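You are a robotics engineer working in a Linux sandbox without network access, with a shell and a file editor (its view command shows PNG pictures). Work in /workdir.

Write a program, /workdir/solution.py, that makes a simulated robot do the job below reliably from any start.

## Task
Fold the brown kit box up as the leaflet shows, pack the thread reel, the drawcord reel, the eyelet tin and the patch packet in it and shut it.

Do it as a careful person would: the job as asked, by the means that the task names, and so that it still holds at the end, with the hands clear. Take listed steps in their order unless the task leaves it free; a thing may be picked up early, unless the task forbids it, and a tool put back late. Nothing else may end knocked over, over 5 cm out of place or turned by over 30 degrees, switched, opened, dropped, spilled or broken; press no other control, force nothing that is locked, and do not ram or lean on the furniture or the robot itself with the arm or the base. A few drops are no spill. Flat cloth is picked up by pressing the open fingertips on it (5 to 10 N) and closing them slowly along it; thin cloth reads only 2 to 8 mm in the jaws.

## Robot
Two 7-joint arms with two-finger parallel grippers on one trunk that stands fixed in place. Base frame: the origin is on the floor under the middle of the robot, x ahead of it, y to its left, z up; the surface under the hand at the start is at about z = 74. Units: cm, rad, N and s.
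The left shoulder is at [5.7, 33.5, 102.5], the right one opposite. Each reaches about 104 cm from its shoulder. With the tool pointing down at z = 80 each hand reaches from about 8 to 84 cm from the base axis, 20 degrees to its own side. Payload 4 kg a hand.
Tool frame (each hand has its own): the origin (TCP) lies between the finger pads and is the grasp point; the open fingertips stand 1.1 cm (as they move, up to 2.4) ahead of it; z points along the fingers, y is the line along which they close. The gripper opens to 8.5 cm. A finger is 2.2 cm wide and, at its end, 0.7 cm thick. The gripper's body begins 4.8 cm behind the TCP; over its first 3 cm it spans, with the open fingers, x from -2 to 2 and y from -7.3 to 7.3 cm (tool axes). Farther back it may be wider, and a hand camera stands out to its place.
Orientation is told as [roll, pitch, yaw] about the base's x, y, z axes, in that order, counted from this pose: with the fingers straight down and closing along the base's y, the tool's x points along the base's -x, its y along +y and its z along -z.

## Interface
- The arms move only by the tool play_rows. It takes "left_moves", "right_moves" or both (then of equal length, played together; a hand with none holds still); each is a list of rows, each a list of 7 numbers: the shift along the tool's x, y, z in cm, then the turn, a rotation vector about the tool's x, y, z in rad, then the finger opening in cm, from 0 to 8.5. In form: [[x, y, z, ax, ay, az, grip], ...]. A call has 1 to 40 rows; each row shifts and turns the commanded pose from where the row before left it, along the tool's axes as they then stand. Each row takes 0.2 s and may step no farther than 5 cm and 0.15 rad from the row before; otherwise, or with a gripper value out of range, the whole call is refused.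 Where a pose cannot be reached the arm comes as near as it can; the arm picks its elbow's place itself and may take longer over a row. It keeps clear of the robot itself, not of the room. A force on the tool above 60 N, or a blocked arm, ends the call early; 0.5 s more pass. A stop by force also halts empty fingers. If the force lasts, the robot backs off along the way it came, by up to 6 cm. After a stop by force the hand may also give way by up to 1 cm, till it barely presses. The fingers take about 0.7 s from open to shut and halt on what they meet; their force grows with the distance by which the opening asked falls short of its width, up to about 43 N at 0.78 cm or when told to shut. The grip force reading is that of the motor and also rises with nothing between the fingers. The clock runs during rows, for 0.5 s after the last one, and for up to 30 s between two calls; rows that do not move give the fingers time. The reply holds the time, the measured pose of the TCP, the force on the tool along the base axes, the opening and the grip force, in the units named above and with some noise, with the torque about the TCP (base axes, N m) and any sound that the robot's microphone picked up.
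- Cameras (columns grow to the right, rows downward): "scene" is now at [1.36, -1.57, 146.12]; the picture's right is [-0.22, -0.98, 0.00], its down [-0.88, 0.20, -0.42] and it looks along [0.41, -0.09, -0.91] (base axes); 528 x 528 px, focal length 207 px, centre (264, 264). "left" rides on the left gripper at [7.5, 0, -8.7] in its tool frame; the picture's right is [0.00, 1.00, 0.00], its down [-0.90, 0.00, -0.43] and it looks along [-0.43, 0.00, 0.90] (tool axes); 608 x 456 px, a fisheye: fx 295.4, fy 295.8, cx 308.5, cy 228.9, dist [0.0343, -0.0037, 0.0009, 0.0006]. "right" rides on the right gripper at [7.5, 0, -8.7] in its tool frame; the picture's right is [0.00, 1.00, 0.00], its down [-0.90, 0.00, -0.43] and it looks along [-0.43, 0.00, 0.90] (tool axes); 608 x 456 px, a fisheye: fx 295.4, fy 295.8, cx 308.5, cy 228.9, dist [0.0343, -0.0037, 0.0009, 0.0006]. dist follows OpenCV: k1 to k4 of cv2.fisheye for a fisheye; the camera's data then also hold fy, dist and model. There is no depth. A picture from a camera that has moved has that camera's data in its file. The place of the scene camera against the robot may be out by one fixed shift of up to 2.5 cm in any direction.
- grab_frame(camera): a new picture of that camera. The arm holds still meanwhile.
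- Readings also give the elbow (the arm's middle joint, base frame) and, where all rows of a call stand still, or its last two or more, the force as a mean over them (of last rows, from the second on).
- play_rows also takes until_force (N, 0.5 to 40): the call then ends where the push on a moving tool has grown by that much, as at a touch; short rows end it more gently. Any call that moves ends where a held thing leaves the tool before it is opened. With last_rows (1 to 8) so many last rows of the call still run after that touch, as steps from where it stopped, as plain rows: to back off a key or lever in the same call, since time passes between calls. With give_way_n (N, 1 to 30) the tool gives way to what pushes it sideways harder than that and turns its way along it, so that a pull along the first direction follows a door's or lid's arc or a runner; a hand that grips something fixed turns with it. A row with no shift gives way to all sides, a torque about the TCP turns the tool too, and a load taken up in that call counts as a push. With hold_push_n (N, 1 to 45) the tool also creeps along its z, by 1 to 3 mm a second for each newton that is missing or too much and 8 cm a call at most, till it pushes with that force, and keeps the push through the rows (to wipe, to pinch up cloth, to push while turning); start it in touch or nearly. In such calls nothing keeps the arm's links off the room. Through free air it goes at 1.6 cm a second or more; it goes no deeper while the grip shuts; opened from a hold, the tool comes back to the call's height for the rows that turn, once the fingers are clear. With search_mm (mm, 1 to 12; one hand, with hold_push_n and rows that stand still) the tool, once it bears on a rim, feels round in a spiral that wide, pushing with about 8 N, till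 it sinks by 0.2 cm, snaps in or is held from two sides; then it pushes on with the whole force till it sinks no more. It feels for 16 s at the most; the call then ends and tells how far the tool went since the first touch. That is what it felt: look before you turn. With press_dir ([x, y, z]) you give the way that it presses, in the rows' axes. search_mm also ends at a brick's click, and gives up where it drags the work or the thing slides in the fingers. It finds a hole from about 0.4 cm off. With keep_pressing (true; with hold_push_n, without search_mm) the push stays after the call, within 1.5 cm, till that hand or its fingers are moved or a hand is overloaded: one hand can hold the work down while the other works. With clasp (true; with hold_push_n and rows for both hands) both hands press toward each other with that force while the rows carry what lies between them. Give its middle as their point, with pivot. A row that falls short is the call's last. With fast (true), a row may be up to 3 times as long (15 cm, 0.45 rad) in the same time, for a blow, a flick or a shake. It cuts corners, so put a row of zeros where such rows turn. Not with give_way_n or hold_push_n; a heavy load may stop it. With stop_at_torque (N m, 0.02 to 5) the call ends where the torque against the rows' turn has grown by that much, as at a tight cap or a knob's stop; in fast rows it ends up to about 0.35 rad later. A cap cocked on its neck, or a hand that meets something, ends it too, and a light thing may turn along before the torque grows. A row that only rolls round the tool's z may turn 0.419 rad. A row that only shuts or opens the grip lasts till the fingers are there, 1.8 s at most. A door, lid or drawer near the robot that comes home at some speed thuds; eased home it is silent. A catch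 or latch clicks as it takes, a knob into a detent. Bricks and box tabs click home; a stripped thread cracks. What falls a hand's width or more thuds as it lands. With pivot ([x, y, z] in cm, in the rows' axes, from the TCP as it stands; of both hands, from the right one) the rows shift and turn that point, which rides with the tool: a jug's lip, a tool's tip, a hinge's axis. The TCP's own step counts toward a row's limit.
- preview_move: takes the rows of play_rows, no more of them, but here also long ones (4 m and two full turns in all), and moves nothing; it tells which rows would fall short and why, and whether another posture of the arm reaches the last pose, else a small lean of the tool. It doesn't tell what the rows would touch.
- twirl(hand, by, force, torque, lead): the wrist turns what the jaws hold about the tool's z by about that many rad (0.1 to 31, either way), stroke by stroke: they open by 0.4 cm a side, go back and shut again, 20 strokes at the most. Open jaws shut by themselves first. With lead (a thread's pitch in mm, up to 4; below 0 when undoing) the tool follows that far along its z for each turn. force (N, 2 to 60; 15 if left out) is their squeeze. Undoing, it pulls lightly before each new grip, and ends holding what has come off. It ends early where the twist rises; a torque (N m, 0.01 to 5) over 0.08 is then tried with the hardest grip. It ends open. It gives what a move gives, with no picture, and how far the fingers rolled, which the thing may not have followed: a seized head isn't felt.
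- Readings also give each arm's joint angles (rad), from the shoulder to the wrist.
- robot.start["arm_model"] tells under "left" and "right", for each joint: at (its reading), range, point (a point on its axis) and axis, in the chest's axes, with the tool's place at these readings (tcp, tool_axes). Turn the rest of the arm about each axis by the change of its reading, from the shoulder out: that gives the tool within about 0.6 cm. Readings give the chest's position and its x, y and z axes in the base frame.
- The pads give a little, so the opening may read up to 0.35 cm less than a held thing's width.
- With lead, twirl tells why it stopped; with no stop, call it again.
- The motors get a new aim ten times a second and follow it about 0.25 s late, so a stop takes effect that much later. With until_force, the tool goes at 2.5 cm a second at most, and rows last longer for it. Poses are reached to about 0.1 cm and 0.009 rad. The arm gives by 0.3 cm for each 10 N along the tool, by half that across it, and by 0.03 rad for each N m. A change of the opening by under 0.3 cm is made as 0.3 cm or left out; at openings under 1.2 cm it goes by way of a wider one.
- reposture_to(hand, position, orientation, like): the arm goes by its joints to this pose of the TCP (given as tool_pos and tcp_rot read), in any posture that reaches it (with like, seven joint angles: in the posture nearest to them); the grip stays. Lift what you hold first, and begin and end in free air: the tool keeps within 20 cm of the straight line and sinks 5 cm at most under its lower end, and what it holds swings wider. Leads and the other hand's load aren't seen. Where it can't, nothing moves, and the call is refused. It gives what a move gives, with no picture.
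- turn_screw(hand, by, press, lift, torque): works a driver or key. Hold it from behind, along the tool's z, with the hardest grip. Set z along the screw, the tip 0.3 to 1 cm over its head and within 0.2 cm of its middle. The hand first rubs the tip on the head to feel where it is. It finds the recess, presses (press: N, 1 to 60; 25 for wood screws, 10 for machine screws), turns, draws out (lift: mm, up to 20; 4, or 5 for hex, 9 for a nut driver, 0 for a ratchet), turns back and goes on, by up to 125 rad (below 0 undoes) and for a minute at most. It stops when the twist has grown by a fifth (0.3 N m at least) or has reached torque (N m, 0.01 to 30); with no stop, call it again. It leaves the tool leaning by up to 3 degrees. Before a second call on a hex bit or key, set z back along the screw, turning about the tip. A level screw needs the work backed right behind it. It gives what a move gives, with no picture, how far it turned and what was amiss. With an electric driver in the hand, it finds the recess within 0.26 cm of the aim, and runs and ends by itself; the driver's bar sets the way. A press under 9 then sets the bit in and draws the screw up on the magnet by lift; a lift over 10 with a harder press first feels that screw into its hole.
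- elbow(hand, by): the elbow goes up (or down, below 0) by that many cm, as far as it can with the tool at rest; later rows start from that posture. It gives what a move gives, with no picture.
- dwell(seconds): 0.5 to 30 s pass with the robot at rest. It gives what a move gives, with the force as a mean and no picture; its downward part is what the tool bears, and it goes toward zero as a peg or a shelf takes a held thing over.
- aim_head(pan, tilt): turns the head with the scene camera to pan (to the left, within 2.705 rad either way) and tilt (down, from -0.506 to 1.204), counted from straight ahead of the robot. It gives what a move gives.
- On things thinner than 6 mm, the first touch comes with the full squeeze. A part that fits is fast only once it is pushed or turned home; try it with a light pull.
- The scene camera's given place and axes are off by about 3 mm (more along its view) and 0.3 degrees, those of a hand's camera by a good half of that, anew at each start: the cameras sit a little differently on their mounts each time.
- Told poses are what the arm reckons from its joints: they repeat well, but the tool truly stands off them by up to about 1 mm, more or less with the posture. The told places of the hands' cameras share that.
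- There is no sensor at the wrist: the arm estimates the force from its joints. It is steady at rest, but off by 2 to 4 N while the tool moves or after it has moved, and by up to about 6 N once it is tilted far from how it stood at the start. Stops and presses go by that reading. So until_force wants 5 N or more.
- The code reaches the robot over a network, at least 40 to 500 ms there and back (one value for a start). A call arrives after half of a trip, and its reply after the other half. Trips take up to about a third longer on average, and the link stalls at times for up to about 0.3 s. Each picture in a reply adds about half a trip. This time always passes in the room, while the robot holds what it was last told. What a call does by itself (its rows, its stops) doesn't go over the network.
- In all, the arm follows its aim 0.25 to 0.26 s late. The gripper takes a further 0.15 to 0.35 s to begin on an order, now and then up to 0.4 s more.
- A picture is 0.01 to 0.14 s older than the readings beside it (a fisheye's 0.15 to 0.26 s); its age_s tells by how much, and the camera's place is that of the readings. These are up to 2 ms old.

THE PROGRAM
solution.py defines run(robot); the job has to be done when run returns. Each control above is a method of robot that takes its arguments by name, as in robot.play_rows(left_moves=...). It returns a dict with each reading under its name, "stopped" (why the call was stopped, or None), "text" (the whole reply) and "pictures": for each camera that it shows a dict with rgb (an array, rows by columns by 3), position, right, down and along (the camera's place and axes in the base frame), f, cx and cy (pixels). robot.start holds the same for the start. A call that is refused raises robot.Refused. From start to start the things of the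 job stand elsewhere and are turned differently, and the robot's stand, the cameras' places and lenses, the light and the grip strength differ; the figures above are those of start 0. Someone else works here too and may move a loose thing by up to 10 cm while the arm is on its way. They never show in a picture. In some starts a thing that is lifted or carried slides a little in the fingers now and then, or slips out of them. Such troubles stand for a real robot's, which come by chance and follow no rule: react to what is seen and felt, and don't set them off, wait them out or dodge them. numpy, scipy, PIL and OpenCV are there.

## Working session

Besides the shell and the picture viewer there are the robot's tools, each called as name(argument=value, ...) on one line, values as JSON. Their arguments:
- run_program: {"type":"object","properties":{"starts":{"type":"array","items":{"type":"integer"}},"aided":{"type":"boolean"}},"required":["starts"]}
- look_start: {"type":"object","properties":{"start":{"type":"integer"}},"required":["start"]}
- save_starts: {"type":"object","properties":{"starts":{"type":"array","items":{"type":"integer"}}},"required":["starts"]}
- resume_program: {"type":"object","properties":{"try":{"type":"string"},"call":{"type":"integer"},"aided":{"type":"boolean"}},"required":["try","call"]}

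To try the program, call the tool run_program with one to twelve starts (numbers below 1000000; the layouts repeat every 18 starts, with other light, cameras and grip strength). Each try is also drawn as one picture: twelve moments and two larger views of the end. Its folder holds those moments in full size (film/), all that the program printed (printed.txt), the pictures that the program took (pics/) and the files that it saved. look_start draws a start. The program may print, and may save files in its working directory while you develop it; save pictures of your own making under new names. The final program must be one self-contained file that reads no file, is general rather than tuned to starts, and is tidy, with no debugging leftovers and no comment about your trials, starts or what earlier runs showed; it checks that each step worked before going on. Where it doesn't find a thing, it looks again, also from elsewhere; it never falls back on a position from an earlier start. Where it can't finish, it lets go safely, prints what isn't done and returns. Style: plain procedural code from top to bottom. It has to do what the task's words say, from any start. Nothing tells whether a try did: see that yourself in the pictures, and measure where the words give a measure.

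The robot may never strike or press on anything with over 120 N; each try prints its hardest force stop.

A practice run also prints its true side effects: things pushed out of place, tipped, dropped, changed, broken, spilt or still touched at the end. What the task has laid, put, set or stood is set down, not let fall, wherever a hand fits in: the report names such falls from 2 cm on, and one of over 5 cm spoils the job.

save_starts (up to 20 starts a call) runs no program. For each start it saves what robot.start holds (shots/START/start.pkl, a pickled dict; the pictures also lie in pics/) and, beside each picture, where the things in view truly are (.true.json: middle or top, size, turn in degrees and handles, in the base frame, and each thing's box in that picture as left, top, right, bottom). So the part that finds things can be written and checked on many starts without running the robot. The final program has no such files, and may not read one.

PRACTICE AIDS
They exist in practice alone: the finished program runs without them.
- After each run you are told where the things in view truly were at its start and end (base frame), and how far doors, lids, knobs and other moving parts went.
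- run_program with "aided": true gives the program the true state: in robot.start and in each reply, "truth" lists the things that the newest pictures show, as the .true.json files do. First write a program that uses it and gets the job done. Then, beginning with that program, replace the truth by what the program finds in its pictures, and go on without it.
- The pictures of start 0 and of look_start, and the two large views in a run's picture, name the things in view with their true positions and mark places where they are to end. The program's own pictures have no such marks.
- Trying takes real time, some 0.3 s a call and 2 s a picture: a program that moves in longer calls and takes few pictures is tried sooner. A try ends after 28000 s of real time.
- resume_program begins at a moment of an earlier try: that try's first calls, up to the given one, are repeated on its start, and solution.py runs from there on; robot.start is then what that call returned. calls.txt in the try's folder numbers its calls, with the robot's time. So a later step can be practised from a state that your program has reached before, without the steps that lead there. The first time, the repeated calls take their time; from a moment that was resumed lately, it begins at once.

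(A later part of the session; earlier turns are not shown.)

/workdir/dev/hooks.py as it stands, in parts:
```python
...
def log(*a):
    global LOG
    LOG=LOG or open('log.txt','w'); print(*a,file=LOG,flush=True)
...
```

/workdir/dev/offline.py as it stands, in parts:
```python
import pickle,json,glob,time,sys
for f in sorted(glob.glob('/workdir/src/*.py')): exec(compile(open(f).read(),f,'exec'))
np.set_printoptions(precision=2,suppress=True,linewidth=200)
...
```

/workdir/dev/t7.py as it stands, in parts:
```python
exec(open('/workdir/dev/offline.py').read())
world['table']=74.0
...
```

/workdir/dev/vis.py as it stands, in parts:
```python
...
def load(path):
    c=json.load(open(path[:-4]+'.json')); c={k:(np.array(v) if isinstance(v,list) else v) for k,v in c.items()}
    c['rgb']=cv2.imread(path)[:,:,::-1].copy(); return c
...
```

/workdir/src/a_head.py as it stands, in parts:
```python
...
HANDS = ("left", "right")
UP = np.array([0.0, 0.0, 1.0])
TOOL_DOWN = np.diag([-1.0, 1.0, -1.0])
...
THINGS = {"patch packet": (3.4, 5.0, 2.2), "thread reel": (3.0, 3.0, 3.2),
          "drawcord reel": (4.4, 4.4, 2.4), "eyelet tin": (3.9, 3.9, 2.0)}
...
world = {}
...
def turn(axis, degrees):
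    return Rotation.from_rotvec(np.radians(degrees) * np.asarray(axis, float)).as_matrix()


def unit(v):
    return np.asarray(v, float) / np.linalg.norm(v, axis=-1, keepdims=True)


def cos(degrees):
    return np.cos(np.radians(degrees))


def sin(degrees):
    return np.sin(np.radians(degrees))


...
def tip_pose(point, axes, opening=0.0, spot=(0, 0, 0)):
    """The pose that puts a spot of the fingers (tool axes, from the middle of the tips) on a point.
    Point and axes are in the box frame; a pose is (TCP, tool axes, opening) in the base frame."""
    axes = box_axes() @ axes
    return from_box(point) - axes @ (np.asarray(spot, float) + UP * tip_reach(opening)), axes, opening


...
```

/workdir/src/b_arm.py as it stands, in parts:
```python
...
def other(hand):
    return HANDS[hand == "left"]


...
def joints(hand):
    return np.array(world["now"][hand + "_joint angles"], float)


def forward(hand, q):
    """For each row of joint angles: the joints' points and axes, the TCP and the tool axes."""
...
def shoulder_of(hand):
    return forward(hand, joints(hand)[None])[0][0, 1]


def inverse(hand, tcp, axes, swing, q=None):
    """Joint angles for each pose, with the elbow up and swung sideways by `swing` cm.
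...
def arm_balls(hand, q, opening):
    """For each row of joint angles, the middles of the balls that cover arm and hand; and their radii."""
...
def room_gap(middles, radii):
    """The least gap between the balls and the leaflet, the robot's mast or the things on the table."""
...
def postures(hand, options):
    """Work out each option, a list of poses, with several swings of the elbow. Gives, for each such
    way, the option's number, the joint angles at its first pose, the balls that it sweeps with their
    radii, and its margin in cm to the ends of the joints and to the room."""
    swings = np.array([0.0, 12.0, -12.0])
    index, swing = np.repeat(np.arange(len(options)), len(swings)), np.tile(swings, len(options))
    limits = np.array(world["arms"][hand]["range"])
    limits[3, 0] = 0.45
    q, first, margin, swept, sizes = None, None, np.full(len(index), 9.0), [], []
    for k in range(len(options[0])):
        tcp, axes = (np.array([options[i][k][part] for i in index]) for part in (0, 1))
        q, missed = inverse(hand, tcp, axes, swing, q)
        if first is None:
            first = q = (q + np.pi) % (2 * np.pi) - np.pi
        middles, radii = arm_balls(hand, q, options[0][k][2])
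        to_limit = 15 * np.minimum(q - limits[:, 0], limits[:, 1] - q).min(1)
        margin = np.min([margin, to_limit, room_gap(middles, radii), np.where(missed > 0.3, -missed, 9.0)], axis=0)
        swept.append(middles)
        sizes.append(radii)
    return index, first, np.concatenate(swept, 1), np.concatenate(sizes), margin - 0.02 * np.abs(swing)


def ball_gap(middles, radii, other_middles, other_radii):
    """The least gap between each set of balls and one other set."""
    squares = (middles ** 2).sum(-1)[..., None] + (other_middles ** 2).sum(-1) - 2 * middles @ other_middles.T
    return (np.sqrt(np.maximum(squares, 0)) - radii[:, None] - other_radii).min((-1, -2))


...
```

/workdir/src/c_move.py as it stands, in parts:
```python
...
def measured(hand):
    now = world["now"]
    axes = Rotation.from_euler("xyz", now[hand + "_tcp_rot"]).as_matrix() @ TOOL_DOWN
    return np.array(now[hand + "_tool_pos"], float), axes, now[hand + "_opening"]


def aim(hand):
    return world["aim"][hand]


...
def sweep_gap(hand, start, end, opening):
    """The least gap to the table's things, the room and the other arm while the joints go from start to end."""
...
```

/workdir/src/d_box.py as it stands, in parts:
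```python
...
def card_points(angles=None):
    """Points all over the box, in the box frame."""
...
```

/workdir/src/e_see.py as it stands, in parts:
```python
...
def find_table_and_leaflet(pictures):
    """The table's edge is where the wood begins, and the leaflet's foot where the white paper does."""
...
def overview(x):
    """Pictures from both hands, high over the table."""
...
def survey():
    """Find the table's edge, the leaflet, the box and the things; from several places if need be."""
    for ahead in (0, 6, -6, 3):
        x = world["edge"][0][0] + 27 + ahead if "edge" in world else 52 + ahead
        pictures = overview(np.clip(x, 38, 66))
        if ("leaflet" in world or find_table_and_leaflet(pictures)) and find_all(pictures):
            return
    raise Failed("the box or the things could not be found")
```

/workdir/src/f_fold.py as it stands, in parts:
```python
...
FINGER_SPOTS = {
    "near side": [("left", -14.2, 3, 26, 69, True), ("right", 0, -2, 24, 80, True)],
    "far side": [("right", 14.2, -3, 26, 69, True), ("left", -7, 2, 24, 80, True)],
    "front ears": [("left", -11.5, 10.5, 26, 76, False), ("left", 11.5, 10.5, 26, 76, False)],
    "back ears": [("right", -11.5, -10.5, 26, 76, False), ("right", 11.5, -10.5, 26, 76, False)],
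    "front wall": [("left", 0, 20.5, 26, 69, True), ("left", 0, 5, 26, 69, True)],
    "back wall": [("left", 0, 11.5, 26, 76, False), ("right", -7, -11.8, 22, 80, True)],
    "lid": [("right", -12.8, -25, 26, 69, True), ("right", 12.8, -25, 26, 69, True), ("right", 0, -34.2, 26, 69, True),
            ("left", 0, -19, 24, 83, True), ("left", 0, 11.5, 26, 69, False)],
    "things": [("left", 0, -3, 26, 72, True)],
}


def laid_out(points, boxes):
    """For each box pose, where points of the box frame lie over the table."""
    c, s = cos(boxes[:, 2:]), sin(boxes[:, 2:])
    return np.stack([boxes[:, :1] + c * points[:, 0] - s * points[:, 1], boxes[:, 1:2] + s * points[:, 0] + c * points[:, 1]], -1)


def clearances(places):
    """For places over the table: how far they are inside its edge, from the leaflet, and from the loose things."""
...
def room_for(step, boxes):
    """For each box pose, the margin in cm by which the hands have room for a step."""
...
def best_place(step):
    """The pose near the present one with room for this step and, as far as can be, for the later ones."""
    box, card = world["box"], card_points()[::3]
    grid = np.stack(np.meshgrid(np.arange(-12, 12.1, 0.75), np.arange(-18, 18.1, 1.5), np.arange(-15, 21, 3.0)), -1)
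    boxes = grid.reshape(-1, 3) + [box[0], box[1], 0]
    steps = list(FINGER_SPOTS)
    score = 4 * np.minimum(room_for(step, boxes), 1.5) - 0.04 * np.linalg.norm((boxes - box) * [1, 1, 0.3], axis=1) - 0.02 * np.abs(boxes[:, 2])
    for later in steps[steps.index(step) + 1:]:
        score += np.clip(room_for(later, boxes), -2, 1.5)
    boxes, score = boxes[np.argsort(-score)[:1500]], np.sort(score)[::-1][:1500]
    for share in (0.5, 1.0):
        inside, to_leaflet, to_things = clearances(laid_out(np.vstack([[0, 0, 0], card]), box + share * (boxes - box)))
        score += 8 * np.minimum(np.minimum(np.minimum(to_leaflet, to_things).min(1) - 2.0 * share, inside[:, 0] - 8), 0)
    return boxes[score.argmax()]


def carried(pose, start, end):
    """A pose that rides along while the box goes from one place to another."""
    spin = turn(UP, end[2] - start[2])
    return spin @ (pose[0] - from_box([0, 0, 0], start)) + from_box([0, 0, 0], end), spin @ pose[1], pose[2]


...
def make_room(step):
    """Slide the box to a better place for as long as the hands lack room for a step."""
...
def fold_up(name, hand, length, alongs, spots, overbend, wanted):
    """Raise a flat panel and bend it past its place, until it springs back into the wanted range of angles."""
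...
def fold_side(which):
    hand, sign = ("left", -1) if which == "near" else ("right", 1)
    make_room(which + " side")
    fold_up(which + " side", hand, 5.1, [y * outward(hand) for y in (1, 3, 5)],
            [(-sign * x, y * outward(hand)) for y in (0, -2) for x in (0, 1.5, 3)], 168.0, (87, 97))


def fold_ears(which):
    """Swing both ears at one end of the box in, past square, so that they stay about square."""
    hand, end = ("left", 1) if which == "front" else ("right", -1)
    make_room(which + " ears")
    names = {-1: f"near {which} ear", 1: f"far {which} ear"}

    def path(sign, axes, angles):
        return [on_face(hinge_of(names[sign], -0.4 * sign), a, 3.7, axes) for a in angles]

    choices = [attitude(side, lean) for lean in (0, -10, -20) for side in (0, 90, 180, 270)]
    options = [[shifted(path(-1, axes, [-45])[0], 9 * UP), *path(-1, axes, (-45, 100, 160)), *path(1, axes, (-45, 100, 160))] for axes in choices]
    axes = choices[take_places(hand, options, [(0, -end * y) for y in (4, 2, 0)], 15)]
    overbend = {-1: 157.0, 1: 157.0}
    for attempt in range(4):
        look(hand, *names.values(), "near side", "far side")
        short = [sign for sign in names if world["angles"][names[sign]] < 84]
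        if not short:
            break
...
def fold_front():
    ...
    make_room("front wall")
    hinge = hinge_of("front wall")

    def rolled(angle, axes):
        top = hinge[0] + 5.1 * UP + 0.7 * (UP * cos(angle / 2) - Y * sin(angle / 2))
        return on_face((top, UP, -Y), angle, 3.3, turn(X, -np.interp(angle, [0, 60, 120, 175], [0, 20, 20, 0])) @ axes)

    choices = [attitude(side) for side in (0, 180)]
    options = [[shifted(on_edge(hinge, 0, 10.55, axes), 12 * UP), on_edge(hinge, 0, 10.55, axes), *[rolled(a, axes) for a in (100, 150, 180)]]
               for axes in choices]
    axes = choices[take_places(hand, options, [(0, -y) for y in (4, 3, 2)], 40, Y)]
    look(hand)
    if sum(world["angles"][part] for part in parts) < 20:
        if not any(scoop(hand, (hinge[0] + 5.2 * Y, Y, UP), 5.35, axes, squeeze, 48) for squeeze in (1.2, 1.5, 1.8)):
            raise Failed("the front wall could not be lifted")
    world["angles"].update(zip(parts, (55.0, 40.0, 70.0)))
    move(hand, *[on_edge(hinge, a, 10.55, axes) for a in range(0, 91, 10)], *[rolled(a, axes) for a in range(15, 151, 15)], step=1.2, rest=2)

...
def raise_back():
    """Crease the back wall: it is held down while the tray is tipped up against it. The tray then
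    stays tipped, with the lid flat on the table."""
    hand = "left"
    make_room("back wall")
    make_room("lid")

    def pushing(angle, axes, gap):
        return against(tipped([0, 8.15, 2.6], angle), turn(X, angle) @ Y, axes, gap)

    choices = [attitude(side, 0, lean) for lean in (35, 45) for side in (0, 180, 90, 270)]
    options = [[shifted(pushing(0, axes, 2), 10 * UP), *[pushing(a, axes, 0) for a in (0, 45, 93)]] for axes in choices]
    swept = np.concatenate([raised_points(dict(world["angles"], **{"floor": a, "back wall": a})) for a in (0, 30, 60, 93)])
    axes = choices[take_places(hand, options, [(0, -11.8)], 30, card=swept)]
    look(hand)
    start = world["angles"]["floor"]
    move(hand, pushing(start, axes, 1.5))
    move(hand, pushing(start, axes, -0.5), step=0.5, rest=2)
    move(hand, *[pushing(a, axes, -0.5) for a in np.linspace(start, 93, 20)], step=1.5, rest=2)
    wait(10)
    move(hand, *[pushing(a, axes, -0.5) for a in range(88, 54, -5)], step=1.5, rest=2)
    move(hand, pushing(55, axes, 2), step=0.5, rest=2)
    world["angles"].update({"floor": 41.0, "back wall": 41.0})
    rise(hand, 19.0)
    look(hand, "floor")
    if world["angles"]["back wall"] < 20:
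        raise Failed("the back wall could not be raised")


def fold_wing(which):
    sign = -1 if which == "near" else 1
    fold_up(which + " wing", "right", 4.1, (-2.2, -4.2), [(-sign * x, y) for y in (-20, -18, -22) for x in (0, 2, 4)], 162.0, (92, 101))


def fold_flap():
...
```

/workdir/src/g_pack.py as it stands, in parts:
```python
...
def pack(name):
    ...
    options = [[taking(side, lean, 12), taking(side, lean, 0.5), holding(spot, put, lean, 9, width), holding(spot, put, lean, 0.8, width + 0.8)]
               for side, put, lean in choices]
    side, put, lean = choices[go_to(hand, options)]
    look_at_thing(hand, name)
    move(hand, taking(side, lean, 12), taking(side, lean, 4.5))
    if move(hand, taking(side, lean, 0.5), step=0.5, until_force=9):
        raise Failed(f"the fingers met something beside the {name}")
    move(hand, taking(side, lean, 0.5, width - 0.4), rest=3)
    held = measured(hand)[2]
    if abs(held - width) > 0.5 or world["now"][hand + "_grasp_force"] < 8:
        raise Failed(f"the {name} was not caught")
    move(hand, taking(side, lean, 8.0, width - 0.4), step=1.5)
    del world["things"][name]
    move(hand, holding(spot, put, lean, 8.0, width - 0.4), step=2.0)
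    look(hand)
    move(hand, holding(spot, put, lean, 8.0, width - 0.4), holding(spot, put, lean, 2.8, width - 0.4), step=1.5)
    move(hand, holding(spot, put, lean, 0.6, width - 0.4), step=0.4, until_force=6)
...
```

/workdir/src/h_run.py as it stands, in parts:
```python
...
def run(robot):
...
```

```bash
np.set_printoptions(precision=2, suppress=True, linewidth=200)
DEV = {'T': {}, 'n': 0, 'fresh': set(), 'k': 0}
LOG=None
def log(*a):
    global LOG
    LOG=LOG or open('log.txt','w'); print(*a,file=LOG,flush=True)
TN={'near side':'right side','far side':'left side','near front ear':'right front ear','far front ear':'left front ear','near back ear':'right back ear','far back ear':'left back ear','front wall':'front wall','wall top':'wall top','inner wall':'inner wall','back wall':'back wall','lid':'lid','near wing':'right lid wing','far wing':'left lid wing','flap':'lid flap'}
SH=dict(zip(TN,'Ns Fs Nfe Ffe Nbe Fbe FW WT IW BW Lid Nw Fw Fl'.split()))
def dev_take(r):
    if 'truth' in r:
        DEV['fresh']=set()
        for t in r['truth']: DEV['T'][t['name']]=t; DEV['fresh'].add(t['name'])
def true_angles():
    A={n:DEV['T']['brown kit box '+t]['now'] for n,t in TN.items() if 'brown kit box '+t in DEV['fresh']}
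    if 'brown kit box' in DEV['fresh']: A['floor']=float(DEV['T']['brown kit box'].get('tilt',0))
    return A
def true_box():
    A=dict(world['angles'],**true_angles()); pl=placings(A); P=[]
    for n,t in TN.items():
        if 'brown kit box '+t in DEV['fresh']:
            ax,sh=pl[PANELS[n][0]]; c=crease_of(n)
            if 'wing' in n: c[1]=-20.92
            P.append((DEV['T']['brown kit box '+t]['pivot'][:2],(ax@c+sh)[:2]))
    if len(P)<3: return None
    A=np.array([p[0] for p in P]); B=np.array([p[1] for p in P])
    a=A-A.mean(0); c=B-B.mean(0); yaw=np.degrees(np.arctan2((c[:,0]*a[:,1]-c[:,1]*a[:,0]).sum(),(a*c).sum()))
    return np.array([*(A-B@turn(UP,yaw)[:2,:2].T).mean(0),yaw])
def dev_state(full=False):
    s=''; last=DEV.setdefault('ang',{})
    for n,a in true_angles().items():
        if full or abs(a-last.get(n,0))>0.9: s+=f" {SH.get(n,'tilt')}={a:.0f}"; last[n]=a
    v=true_box() if DEV['T'] else None
    if v is not None and (full or (np.abs(v-DEV.get('bv',0))*[1,1,0.3]).max()>0.2): s+=f" box={np.round(v,1)}"; DEV['bv']=v
    for n in THINGS:
        if n in DEV['fresh']:
            t=DEV['T'][n]; v=np.array([*t['centre'],t.get('tilt',0)/10])
            if np.abs(v-DEV.get(n,v)).max()>0.25: s+=f" {n.split()[0]}={v}"; DEV[n]=v
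            DEV.setdefault(n,v)
    return s
_call=call
def call(control, **a):
    try: r=_call(control, **a)
    except Exception as e:
        DEV['n']+=1; log('#',DEV['n'],control,'RAISED',str(e)[:200]); raise
    DEV['n']+=1; dev_take(r)
    f=sys._getframe(1); names=[]
    while f and f.f_code.co_name not in('run','_run'):
        if f.f_code.co_name not in('move','move_hands','<lambda>','<listcomp>','<genexpr>','take_picture','_take_picture'): names.append(f.f_code.co_name)
        f=f.f_back
    hs=[a['hand']] if 'hand' in a else [h for h in HANDS if h+'_moves' in a]
    s=f"#{DEV['n']} {'<'.join(names[:2])} "
    if hs and 'box' in world and 'left_tool_pos' in r:
        for h in hs:
            s+=f"{h[0]}{np.round(fingertips(h),1)} F{np.round(force(h)@box_axes()).astype(int)}"+(f" w{r[h+'_opening']:.2f} g{r[h+'_grasp_force']:.0f}" if r[h+'_opening']>0.3 else '')
        if control=='reposture_to' and np.abs(joints(h)-a['like']).max()>0.3: s+=f" dq{np.abs(joints(h)-a['like']).max():.2f}"
    else: s+=a.get('camera',control)
    s+=dev_state()
    if r['stopped']: s+=' touch' if 'as much as was asked' in r['stopped'] else ' STOP '+r['stopped'][:150]
    if 'out of reach' in r['text']: s+=' SHORT'
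    if r.get('heard'): s+=f" <<{r['heard']}>>"
    log(s)
    return r
def plain_world(): return {k:(dict(v) if isinstance(v,dict) else v) for k,v in world.items() if k not in('robot',)}|{'now':{k:v for k,v in world['now'].items() if k not in('pictures','truth','text')}}
def keep(tag,**more):
    DEV['k']+=1
    d={'truth':{n:DEV['T'][n] for n in DEV['fresh']},'true angles':true_angles(),'true box':true_box() if DEV['T'] else None,'world':plain_world(),'call':DEV['n'],**more}
    pickle.dump(d,open(f"look{DEV['n']:04d}_{tag}.pkl",'wb'))
for _n in ('best_way','best_pair'):
    def _w(f=globals()[_n],n=_n):
        def g(*a,**k):
            r=f(*a,**k)
            if r[-1]<1.5: log('   margin',n,a[0],round(r[-1],2),[int(x[0]) for x in r[:2]] if n=='best_pair' else r[0])
            return r
        return g
    globals()[_n]=_w()
_best_place=best_place
def best_place(step):
    g=_best_place(step); log('   place',step,world['box'],np.round(room_for(step,world['box'][None]),1),'->',g,[round(room_for(s,g[None])[0],1) .item() for s in FINGER_SPOTS]); return g
def _step(what,f,i):
    def g(*a):
        log(f"== {i} {what} t={world['now']['time']:.0f} call {DEV['n']}"); pickle.dump(plain_world(),open(f"state{DEV['n']:04d}_{i}.pkl",'wb'))
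        try: return f(*a)
        except Failed as e: log('   FAILED',e); raise
    return g
STEPS=[(s[0],_step(s[0],s[1],i),*s[2:]) for i,s in enumerate(STEPS)]
_begin=begin
def begin(robot):
    dev_take(robot.start); _begin(robot)
E
cat > dev/truth.py <<'E'
def use_truth():
    b=true_box()
    if b is None: log('   no truth for the box'); return
    world['angles'].update(true_angles()); world['box']=true_box()
def true_things():
    for n in THINGS:
        if n in DEV['fresh']: world['things'][n]=(np.array([*DEV['T'][n]['centre'][:2],74.]),DEV['T'][n]['yaw']+90.*(DEV['T'][n]['size'][0]<DEV['T'][n]['size'][1]))
def look(hand,*names):
    p=take_picture(hand); keep('look',pics=[p],names=names,hand=hand); old=world['box']; use_truth()
    if np.linalg.norm((world['box']-old)*[1,1,0.3])>2.5: raise Failed('the box has been moved')
def find_box(pictures,reach,turns):
    keep('find',pics=pictures); use_truth(); return True
def find_all(pictures):
    keep('all',pics=pictures); use_truth(); true_things()
    if len(world['things'])<4:
        call('grab_frame',camera='scene'); true_things()
    log('   edge',world['edge'][0],'leaflet',world['leaflet'][0],world['things']); return True
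def look_at_thing(hand,name):
    p=take_picture(hand); keep('thing',pics=[p],name=name); old=world['things'][name][0]; true_things()
    if np.linalg.norm((world['things'][name][0]-old)[:2])>2.5: raise Failed('the thing has been moved')
E
echo 'cd /workdir; cat src/*.py dev/hooks.py "$@" > solution.py; python3 -m py_compile solution.py' > dev/build.sh; sh dev/build.sh dev/truth.py; python - <<'E'
import json
for t in json.load(open('/workdir/shots/2/pics/000_scene.true.json'))['things']:
    if 'box' not in t['name']: print({k:v for k,v in t.items() if k in('name','size','yaw')})
E
```

```text
{'name': 'thread reel', 'size': [3.0, 3.0, 3.2], 'yaw': 80.0}
{'name': 'drawcord reel', 'size': [4.4, 4.4, 2.4], 'yaw': 59.0}
{'name': 'eyelet tin', 'size': [3.9, 3.9, 2.0], 'yaw': -76.0}
{'name': 'patch packet', 'size': [3.4, 5.0, 2.2], 'yaw': -96.0}
{'name': 'red long-sleeved top'}
```

```bash
cd /workdir && cat > dev/mock.py <<'E'
import sys,pickle,json,glob,time,os
sys.path.insert(0,'/workdir/dev'); import vis
for f in sorted(glob.glob('/workdir/src/*.py')): exec(compile(open(f).read(),f,'exec'))
np.set_printoptions(precision=1,suppress=True,linewidth=200)
V=len(sys.argv)>2 and sys.argv[2]=='v'
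class Mock:
    class Refused(Exception): pass
    def __init__(s,st): s.start=st; s.now=dict(st,stopped=None,text=''); s.calls=0
    def put(s,h,tcp,axes,w,q=None):
        if q is None:
            q0=np.array(s.now[h+'_joint angles'])[None]; pts=forward(h,q0)[0][0]
            side=unit(np.cross(UP,pts[5]-pts[1])); sw=np.array([(pts[3]-pts[1])@side])
            q,m=inverse(h,tcp[None],axes[None],sw,q0); q=q[0]
            if m[0]>0.5 or (np.abs(q)>np.abs(world['arms'][h]['range']).max(1)).any(): s.bad=(h,round(m[0],1),q)
        s.now=dict(s.now); s.now.update({h+'_tool_pos':tcp,h+'_tcp_rot':Rotation.from_matrix(axes@TOOL_DOWN).as_euler('xyz'),h+'_opening':w,h+'_joint angles':q,h+'_grasp_force':20})
        world['now']=s.now
    def play_rows(s,**a):
        s.calls+=1; s.bad=None
        for h in HANDS:
            if h+'_moves' in a:
                tcp,axes,w=measured(h)
                for k,r in enumerate(a[h+'_moves']):
                    assert np.linalg.norm(r[:3])<=5 and np.linalg.norm(r[3:6])<=0.15 and 0<=r[6]<=8.5
                    tcp=tcp+axes@r[:3]; axes=axes@Rotation.from_rotvec(r[3:6]).as_matrix()
                    if k%6==5 or k==len(a[h+'_moves'])-1: s.put(h,tcp,axes,r[6])
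                g=ball_gap(*arm_balls(h,joints(h)[None],r[6]),*[x.squeeze() for x in arm_balls(other(h),joints(other(h))[None],aim(other(h))[2])])[0]
                if g<0: note(f'hands {g:.1f}')
                g=room_gap(*arm_balls(h,joints(h)[None],r[6]))[0]
                if g<0: note(f'room {g:.1f}')
        if s.bad: note(f'IK {s.bad}')
        return s.now
    def reposture_to(s,hand,position,orientation,like):
        s.calls+=1; g=sweep_gap(hand,joints(hand),np.array(like),0.0)
        if g<0.5: note(f'sweep {g:.1f}')
        s.put(hand,np.array(position),Rotation.from_euler('xyz',orientation).as_matrix()@TOOL_DOWN,s.now[hand+'_opening'],np.array(like)); return s.now
    def dwell(s,seconds): return s.now
def note(t):
    f=sys._getframe(2); n=[]
    while f.f_code.co_name!='run':
        if f.f_code.co_name not in('move','move_hands','call','g'): n.append(f'{f.f_code.co_name}')
        f=f.f_back
    print('     !',t,'<'.join(n[:3]))
_c=call
def call(control,**a):
    r=_c(control,**a); world['clicks']=2; return r
def look(hand,*n): pass
def look_at_thing(h,n): pass
def take_picture(h): pass
def find_box(*a): return True
def scoop(*a): return True
def press_down(*a): pass
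def survey(): overview(np.clip(world['edge'][0][0]+27,38,66))
_sl=slide_box
def slide_box(g): print('     slide',world['box'],'->',g,[round(room_for(s,g[None])[0],1).item() for s in FINGER_SPOTS]); _sl(g)
for _n in ('best_way','best_pair'):
    def _w(f=globals()[_n],n=_n):
        def g(*a,**k):
            r=f(*a,**k)
            if r[-1]<0.3 or V: note(f'margin {a[0]} {r[-1]:.1f} {[int(x[0]) for x in r[:2]] if n=="best_pair" else r[0]}')
            return r
        return g
    globals()[_n]=_w()
_b=begin
def begin(robot):
    global project
    _b(robot); T={}
    for c in ['scene','left','right']:
        for t in json.load(open(f'/workdir/shots/{I}/pics/000_{c}.true.json'))['things']: T[t['name']]=t
    b=T['brown kit box']; world['box']=np.array([b['centre'][0],b['centre'][1],(b['yaw'])%360-180])
    for n in THINGS: world['things'][n]=(np.array([*T[n]['centre'][:2],74.]),T[n]['yaw']+90.)
    project=vis.project; ok=find_table_and_leaflet([vis.load(f'/workdir/shots/{I}/pics/000_scene.png')])
    print(I,ok,'box',world['box'],'edge',world['edge'][0][0].round(1),'leaflet',world['leaflet'][0][:2])
for I in eval(sys.argv[1]):
    t=time.time(); m=Mock(pickle.load(open(f'/workdir/shots/{I}/start.pkl','rb'))); world.clear(); run(m); print('   ',m.calls,'calls',round(time.time()-t),'s')
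E
sed -i 's/held = measured(hand)\[2\]/held = measured(hand)[2]/' src/g_pack.py; OMP_NUM_THREADS=1 python dev/mock.py '[2]' v
```

```text
2 True box [ 44.1 -22.2  -2. ] edge 30.0 leaflet [ 70.2 -27.8]
     ! margin left 5.5 0 go_to<overview<survey
     ! margin right 6.4 0 go_to<overview<survey
     slide [ 44.1 -22.2  -2. ] -> [ 48.6 -20.7 -12. ] [4.5, 6.0, 2.3, 2.3, 0.6, 7.5, 0.1, 0.8]
     ! margin left 8.0 [2, 2] slide_box<slide_box<make_room
     ! margin left 0.6 [4, 8] take_places<fold_up<fold_side
     ! margin left 9.0 0 park<make_way<take_places
     ! margin right 0.9 [5, 28] take_places<fold_up<fold_side
     ! margin right 9.0 0 park<make_way<take_places
     ! margin left 2.4 [4, 11] take_places<fold_ears
     ! margin left 9.0 0 park<make_way<take_places
     ! margin right 1.9 [0, 1] take_places<fold_ears
     ! margin left 1.2 [0, 7] take_places<fold_front
     ! margin left 9.0 0 park<make_way<take_places
     slide [ 48.6 -20.7 -12. ] -> [ 46.4 -17.7   0. ] [1.4, 7.9, 7.0, 2.3, -1.1, 5.3, 1.6, 3.2]
     ! margin left 4.4 [0, 0] slide_box<slide_box<make_room
     ! margin right 9.0 0 park<make_way<slide_box
     ! margin left 2.1 [7, 9] take_places<raise_back
     ! margin right 2.3 [3, 51] take_places<fold_up<fold_wing
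     ! margin right 9.0 0 park<make_way<take_places
     ! margin right 2.3 [3, 43] take_places<fold_up<fold_wing
     ! margin right 2.0 [0, 25] take_places<fold_up<fold_flap
     ! margin left 9.0 0 park<lower_tray
     ! margin right 8.1 0 go_to<lower_tray
     ! margin right 9.0 0 park<lower_tray
     ! margin left 4.5 0 go_to<pack
     ! margin left 1.2 1 go_to<pack
     ! margin left 1.6 24 go_to<pack
     ! margin left 0.7 1 go_to<pack
     ! margin left 4.5 0 go_to<shut_lid
     ! margin right 2.2 0 go_to<shut_lid
The box is folded, packed and shut.
    190 calls 7 s
```

```bash
cd /workdir && python - <<'E'
s=open('src/f_fold.py').read()
a=s.index('    "back wall": [("left", 0, 11.5'); b=s.index('def laid_out')
s=s[:a]+'''    "lid": [("right", -12.8, -25, 26, 69, True), ("right", 12.8, -25, 26, 69, True), ("right", 0, -34.2, 26, 69, True),
            ("left", 0, -19, 24, 83, True), ("left", 0, 11.5, 26, 69, False), ("left", 0, -3, 26, 74, True)],
}


'''+s[b:]
s=s.replace('''    make_room("back wall")
''','')
s=s.replace('''- 0.04 * np.linalg.norm((boxes - box) * [1, 1, 0.3], axis=1) - 0.02 * np.abs(boxes[:, 2])
    for later in steps[steps.index(step) + 1:]:
        score += np.clip(room_for(later, boxes), -2, 1.5)''','''- 0.06 * np.linalg.norm((boxes - box) * [1, 1, 0.5], axis=1) - 0.03 * np.abs(boxes[:, 2])
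    for later in steps[steps.index(step) + 1:]:
        score += np.clip(room_for(later, boxes), -3, 1.5) * (0.2 if later == "lid" else 1.0)''')
open('src/f_fold.py','w').write(s)
E
(OMP_NUM_THREADS=1 python dev/mock.py 'range(9)' > /tmp/a.txt 2>&1 &  OMP_NUM_THREADS=1 python dev/mock.py 'range(9,18)' > /tmp/b.txt 2>&1; wait); cat /tmp/a.txt /tmp/b.txt | grep -v "^The box is\|calls" | cut -c1-150
```

```text
0 True box [ 46.1 -20.8  13. ] edge 26.4 leaflet [ 65.5 -21.6]
     slide [ 46.1 -20.8  13. ] -> [ 46.1 -17.8   0. ] [4.7, 2.6, 3.9, 2.2, 5.3, 1.5]
1 True box [ 39.9 -17.3 -32. ] edge 25.8 leaflet [63.3 -9. ]
     slide [ 39.9 -17.3 -32. ] -> [ 45.1 -17.3   0. ] [4.4, 1.7, 4.1, 1.7, 6.0, 1.4]
2 True box [ 44.1 -22.2  -2. ] edge 30.0 leaflet [ 70.2 -27.8]
     slide [ 44.1 -22.2  -2. ] -> [ 46.4 -23.7  -3. ] [1.5, 7.4, 3.7, 1.5, 2.0, -1.8]
     slide [ 46.4 -23.7  -3. ] -> [ 46.4 -17.7   0. ] [1.4, 7.9, 7.0, 2.4, -1.1, 1.6]
3 True box [ 37.9 -28.4  -9. ] edge 24.3 leaflet [ 63.6 -17.2]
     slide [ 37.9 -28.4  -9. ] -> [ 45.4 -17.9   0. ] [6.1, 2.2, 2.3, 1.5, 1.6, 1.4]
4 True box [ 63.2 -22.8  11. ] edge 50.4 leaflet [ 90.  -27.7]
     ! margin left -1.5 0 go_to<overview<survey
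     ! margin left -1.5 0 go_to<overview<survey
Trying to fold the near side up: there is no room for the left hand
     ! margin left -1.5 0 go_to<overview<survey
     ! margin left -1.5 0 go_to<overview<survey
Trying to fold the near side up: there is no room for the left hand
     ! margin left -1.5 0 go_to<overview<survey
     ! margin left -1.5 0 go_to<overview<survey
Trying to fold the near side up: there is no room for the left hand
     ! margin left -1.5 0 go_to<overview<survey
     ! margin left -1.5 0 go_to<overview<survey
Trying to fold the near side up: there is no room for the left hand
Not done: fold the near side up; fold the far side up; fold the front ears in; fold the back ears in; fold and lock the front wall; raise the back wal
5 True box [ 41.9 -15.2  -7. ] edge 21.3 leaflet [ 59.7 -10.2]
     slide [ 41.9 -15.2  -7. ] -> [ 46.4 -24.2  -3. ] [6.2, -2.5, -1.5, 1.5, 1.8, -1.9]
     slide [ 46.4 -24.2  -3. ] -> [ 46.4 -16.7   0. ] [10.1, -2.5, -0.4, -2.0, 5.0, 2.1]
6 True box [ 39.3 -22.1   0. ] edge 21.3 leaflet [ 57.4 -10.4]
     slide [ 39.3 -22.1   0. ] -> [ 46.  -25.1   0. ] [5.2, -2.5, -2.2, 1.8, 1.5, -2.8]
     slide [ 46.  -25.1   0. ] -> [ 46.  -17.6   0. ] [9.7, -2.5, -2.5, -0.8, 5.5, 1.7]
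7 True box [ 40.2 -17.4   8. ] edge 24.9 leaflet [ 65.3 -15. ]
     slide [ 40.2 -17.4   8. ] -> [ 44.  -18.9   9. ] [3.8, 3.0, 9.2, 1.5, 2.1, 0.7]
8 True box [ 51.9 -11.1 -33. ] edge 30.6 leaflet [ 70.3 -10.4]
     slide [ 51.9 -11.1 -33. ] -> [ 51.9 -11.1  -6. ] [6.7, 1.5, 4.2, 4.2, 1.3, 2.8]
9 True box [ 50.9 -29.4  15. ] edge 29.4 leaflet [ 69.3 -35.1]
     slide [ 50.9 -29.4  15. ] -> [ 46.4 -26.4   3. ] [1.9, 5.4, 3.5, 2.4, 0.7, -4.0]
     slide [ 46.4 -26.4   3. ] -> [ 45.6 -17.4   0. ] [1.3, 5.4, 3.8, 2.0, 3.1, 1.4]
10 True box [ 45.2 -14.3  -5. ] edge 30.0 leaflet [ 70.8 -22. ]
     slide [ 45.2 -14.3  -5. ] -> [ 46.  -17.3   0. ] [1.0, 8.1, 7.2, 2.1, 1.9, 1.7]
11 True box [ 39.6 -17.3  18. ] edge 24.9 leaflet [ 60.9 -13. ]
     slide [ 39.6 -17.3  18. ] -> [ 42.6 -17.3  15. ] [2.4, 1.3, 7.4, 1.5, 6.4, 1.6]
     ! IK ('left', np.float64(0.5), array([ 0.5,  0.9, -0.5,  1.8,  1.2,  0. , -2.1])) take_places<fold_up<fold_side
Traceback (most recent call last):
  File "/workdir/dev/mock.py", line 74, in <module>
  File "/workdir/src/h_run.py", line 32, in run
    begin(robot)
    ~~~~~^^^^^^^
  File "/workdir/dev/mock.py", line 72, in begin
    print(I,ok,'box',world['box'],'edge',world['edge'][0][0].round(1),'leaflet',world['leaflet'][0][:2])
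                                                                                ~~~~~^^^^^^^^^^^
KeyError: 'leaflet'
```

```bash
cd /workdir && python - <<'E'
s=open('src/f_fold.py').read()
a=s.index('def best_place'); b=s.index('def carried')
s=s[:a]+'''def best_place(step):
    """The pose near the present one with room for this step and, as far as can be, for the later ones."""
    box, steps = world["box"], list(FINGER_SPOTS)
    outline = cv2.convexHull(card_points()[:, :2].astype(np.float32))[:, 0].astype(float)
    outline = np.vstack([[0, 0], outline, (outline + np.roll(outline, 1, 0)) / 2])
    grid = np.stack(np.meshgrid(np.arange(-12, 12.1, 0.75), np.arange(-18, 18.1, 1.5), np.arange(-15, 21, 3.0)), -1)
    boxes = grid.reshape(-1, 3) + [box[0], box[1], 0]
    score = 4 * np.minimum(room_for(step, boxes), 1.5) - 0.06 * np.linalg.norm((boxes - box) * [1, 1, 0.5], axis=1) - 0.03 * np.abs(boxes[:, 2])
    for later in steps[steps.index(step) + 1:]:
        score += np.clip(room_for(later, boxes), -4, 1.5) * (0.2 if later == "lid" else 1.0)
    for share in (0.5, 1.0):
        inside, to_leaflet, to_things = clearances(laid_out(outline, box + share * (boxes - box)))
        score += 40 * np.minimum(np.minimum(np.minimum(to_leaflet, to_things).min(1) - 2.0 * share, inside[:, 0] - 8), 0)
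    return boxes[score.argmax()]


'''+s[b:]
s=s.replace('10.5, 26, 76, False','10.5, 20, 76, False')
s=s.replace("for lean in (0, -10, -20) for side","for lean in (0, -10, 10, -20, 20) for side")
open('src/f_fold.py','w').write(s)
s=open('src/e_see.py').read()
s=s.replace("np.clip(x, 38, 66)","np.clip(x, 38, 62)")
open('src/e_see.py','w').write(s)
s=open('src/b_arm.py').read()
s=s.replace("to_limit = 15 * np.minimum(q - limits[:, 0], limits[:, 1] - q).min(1)","to_limit = 15 * np.minimum(np.minimum(q - limits[:, 0], limits[:, 1] - q).min(1), q[:, 5] * np.sign(first[:, 5]) - 0.1)")
open('src/b_arm.py','w').write(s)
s=open('dev/mock.py').read()
s=s.replace("38,66","38,62").replace("    print(I,ok,","""    if not ok: world['leaflet']=(np.array([65.,-14,74]),np.array([[0, sin(30), cos(30)], [1, 0, 0], [0, cos(30), -sin(30)]]),np.array([[-21, 0, 0], [21, 30.5, 1.0]]))
    world['edge'][0][0]-=0.8; world['leaflet'][0][0]-=1.8
    print(I,ok,""")
open('dev/mock.py','w').write(s)
E
cat > dev/mockall.sh <<'E'
cd /workdir; (OMP_NUM_THREADS=1 python dev/mock.py 'range(9)' > /tmp/a.txt 2>&1 &  OMP_NUM_THREADS=1 python dev/mock.py 'range(9,18)' > /tmp/b.txt 2>&1; wait); cat /tmp/a.txt /tmp/b.txt | grep -v "^The box is\|calls" | uniq | cut -c1-150
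E
sh dev/mockall.sh
```

```text
0 True box [ 46.1 -20.8  13. ] edge 25.6 leaflet [ 63.7 -21.6]
     slide [ 46.1 -20.8  13. ] -> [ 46.1 -17.8   0. ] [5.5, 0.8, 2.1, 4.3, 5.3, 1.5]
1 True box [ 39.9 -17.3 -32. ] edge 25.0 leaflet [61.5 -9. ]
     ! hands -0.3 fold_front
     slide [ 39.9 -17.3 -32. ] -> [ 45.9 -17.3   0. ] [5.9, -0.8, 1.5, 2.1, 5.7, 1.6]
2 True box [ 44.1 -22.2  -2. ] edge 29.2 leaflet [ 68.4 -27.8]
     slide [ 44.1 -22.2  -2. ] -> [ 45.6 -23.7  -3. ] [1.6, 6.3, 4.1, 5.0, 2.3, -1.5]
     slide [ 45.6 -23.7  -3. ] -> [ 45.6 -17.7   0. ] [1.4, 6.8, 7.2, 5.9, -0.4, 1.8]
3 True box [ 37.9 -28.4  -9. ] edge 23.5 leaflet [ 61.8 -17.2]
     slide [ 37.9 -28.4  -9. ] -> [ 41.6 -22.4   0. ] [3.2, 4.9, 5.1, 2.7, 4.7, 0.1]
     slide [ 41.6 -22.4   0. ] -> [ 45.4 -17.9   0. ] [6.9, 0.4, 0.6, 4.4, 1.6, 1.7]
4 True box [ 63.2 -22.8  11. ] edge 49.6 leaflet [ 88.2 -27.7]
     slide [ 63.2 -22.8  11. ] -> [ 64.7 -21.3 -15. ] [1.4, -1.9, -7.1, 6.0, -6.0, -5.1]
     ! margin left -1.6 [4, 0] take_places<fold_up<fold_side
Trying to fold the near side up: there is no room for both hands at the box
     ! margin left -1.6 [4, 0] take_places<fold_up<fold_side
Trying to fold the near side up: there is no room for both hands at the box
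     ! margin left -1.6 [4, 0] take_places<fold_up<fold_side
Trying to fold the near side up: there is no room for both hands at the box
     ! margin left -1.6 [4, 0] take_places<fold_up<fold_side
Trying to fold the near side up: there is no room for both hands at the box
Not done: fold the near side up; fold the far side up; fold the front ears in; fold the back ears in; fold and lock the front wall; raise the back wal
5 True box [ 41.9 -15.2  -7. ] edge 20.5 leaflet [ 57.9 -10.2]
     slide [ 41.9 -15.2  -7. ] -> [ 38.1 -21.2   9. ] [2.4, 1.8, 7.6, 1.7, 7.1, 1.1]
6 True box [ 39.3 -22.1   0. ] edge 20.5 leaflet [ 55.6 -10.4]
     slide [ 39.3 -22.1   0. ] -> [ 45.3 -17.6   0. ] [8.7, -2.5, -2.5, -1.9, 5.8, 1.5]
7 True box [ 40.2 -17.4   8. ] edge 24.1 leaflet [ 63.5 -15. ]
8 True box [ 51.9 -11.1 -33. ] edge 29.8 leaflet [ 68.5 -10.4]
     slide [ 51.9 -11.1 -33. ] -> [ 51.9 -11.1  -9. ] [7.7, -0.1, 1.9, 3.0, 2.1, 2.1]
9 True box [ 50.9 -29.4  15. ] edge 28.6 leaflet [ 67.5 -35.1]
     slide [ 50.9 -29.4  15. ] -> [ 45.6 -26.4   0. ] [2.1, 4.5, 3.3, 5.5, 0.9, -3.5]
     slide [ 45.6 -26.4   0. ] -> [ 45.6 -17.4   0. ] [2.1, 3.6, 3.8, 6.0, 3.1, 1.4]
10 True box [ 45.2 -14.3  -5. ] edge 29.2 leaflet [ 69. -22.]
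     slide [ 45.2 -14.3  -5. ] -> [ 46.  -17.3   0. ] [1.8, 6.3, 7.2, 6.1, 1.9, 1.7]
11 True box [ 39.6 -17.3  18. ] edge 24.1 leaflet [ 59.1 -13. ]
     slide [ 39.6 -17.3  18. ] -> [ 41.1 -17.3   9. ] [1.7, 1.0, 5.8, 2.5, 6.3, 1.5]
12 False box [ 47.6 -18.8 -14. ] edge 28.3 leaflet [ 63.2 -14. ]
     slide [ 47.6 -18.8 -14. ] -> [ 44.6 -18.8   0. ] [1.3, 1.9, 4.6, 4.6, 5.4, 1.3]
13 True box [ 42.  -17.5  18. ] edge 28.6 leaflet [ 65.6 -13.5]
     slide [ 42.  -17.5  18. ] -> [ 45.8 -17.5   0. ] [2.2, 3.0, 6.0, 5.5, 5.5, 1.5]
14 True box [ 43.  -19.4 -27. ] edge 23.5 leaflet [ 61.8 -10.3]
     slide [ 43.  -19.4 -27. ] -> [ 46.  -16.4   0. ] [7.5, -1.8, 2.3, 0.1, 5.4, 1.5]
15 True box [ 45.3 -21.2  13. ] edge 28.0 leaflet [ 67.4 -19. ]
     slide [ 45.3 -21.2  13. ] -> [ 45.3 -18.2   0. ] [2.3, 4.7, 7.2, 5.6, 4.6, 1.5]
16 True box [ 41.4 -27.1 -12. ] edge 23.8 leaflet [ 62.5 -28.1]
     slide [ 41.4 -27.1 -12. ] -> [ 42.9 -18.1   6. ] [3.9, 0.6, 2.0, 4.2, 1.3, 1.9]
17 True box [ 46.8 -24.8 -21. ] edge 34.9 leaflet [ 71.5 -15.5]
     slide [ 46.8 -24.8 -21. ] -> [ 51.3 -14.3  -3. ] [1.6, 3.3, 4.9, 5.4, 3.4, 1.5]
```

```bash
cd /workdir && python - <<'E'
s=open('src/f_fold.py').read()
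a=s.index('    "near side": [("left"'); b=s.index('    "front ears"')
s=s[:a]+'''    "near side, left hand": [("left", -14.2, 3, 26, 69, True), ("left", -4.3, 3, 26, 70, True)],
    "near side, right hand": [("right", -14.2, -3, 26, 69, True), ("left", 0, 0, 24, 83, True)],
    "far side, right hand": [("right", 14.2, -3, 26, 69, True), ("left", -7, 2, 24, 78, True)],
'''+s[b:]
s=s.replace("for later in steps[steps.index(step) + 1:]:","for later in steps[max(2, steps.index(step) + 1):]:")
a=s.index('    hand, sign = ("left", -1) if which == "near"'); b=s.index('    fold_up(which + " side"')
s=s[:a]+'''    sign = -1 if which == "near" else 1
    hand = "left" if which == "near" and world["edge"][0][0] - shoulder_of("right")[0] < 30 else "right"
    make_room(f"{which} side, {hand} hand")
'''+s[b:]
s=s.replace('''*[rolled(a, axes) for a in (100, 150, 180)]]
               for axes in choices]''','''rolled(100, axes),
                rolled(150, axes), tip_pose([0, 6.6, 1.2], turn(X, 6.5) @ axes)] for axes in choices]''')
open('src/f_fold.py','w').write(s)
E
OMP_NUM_THREADS=1 python dev/mock.py '[1,4,17]' | cut -c1-150
```

```text
1 True box [ 39.9 -17.3 -32. ] edge 25.0 leaflet [61.5 -9. ]
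     slide [ 39.9 -17.3 -32. ] -> [ 45.9 -17.3   0. ] [5.9, 1.9, -0.8, 1.5, 2.1, 5.8, 1.6]
     ! sweep -0.0 travel<park<make_way
The box is folded, packed and shut.
    182 calls 6 s
4 True box [ 63.2 -22.8  11. ] edge 49.6 leaflet [ 88.2 -27.7]
     slide [ 63.2 -22.8  11. ] -> [ 64.7 -16.8  18. ] [-1.6, 1.7, -4.2, 0.2, 1.6, -2.6, -7.3]
     slide [ 64.7 -16.8  18. ] -> [ 58.  -13.8  -3. ] [-6.5, -6.8, 0.7, 1.3, 8.3, 1.3, -6.5]
     slide [ 58.  -13.8  -3. ] -> [58.7 -9.3  9. ] [-6.2, -5.3, -1.5, -0.2, 5.5, -0.4, -0.4]
The box is folded, packed and shut.
    197 calls 8 s
17 True box [ 46.8 -24.8 -21. ] edge 34.9 leaflet [ 71.5 -15.5]
     slide [ 46.8 -24.8 -21. ] -> [ 51.3 -14.3  -3. ] [1.6, 1.3, 3.3, 4.9, 5.4, 3.4, 1.5]
The box is folded, packed and shut.
    185 calls 7 s
```

```bash
cd /workdir && sh dev/build.sh dev/truth.py
```

```text
(no output)
```

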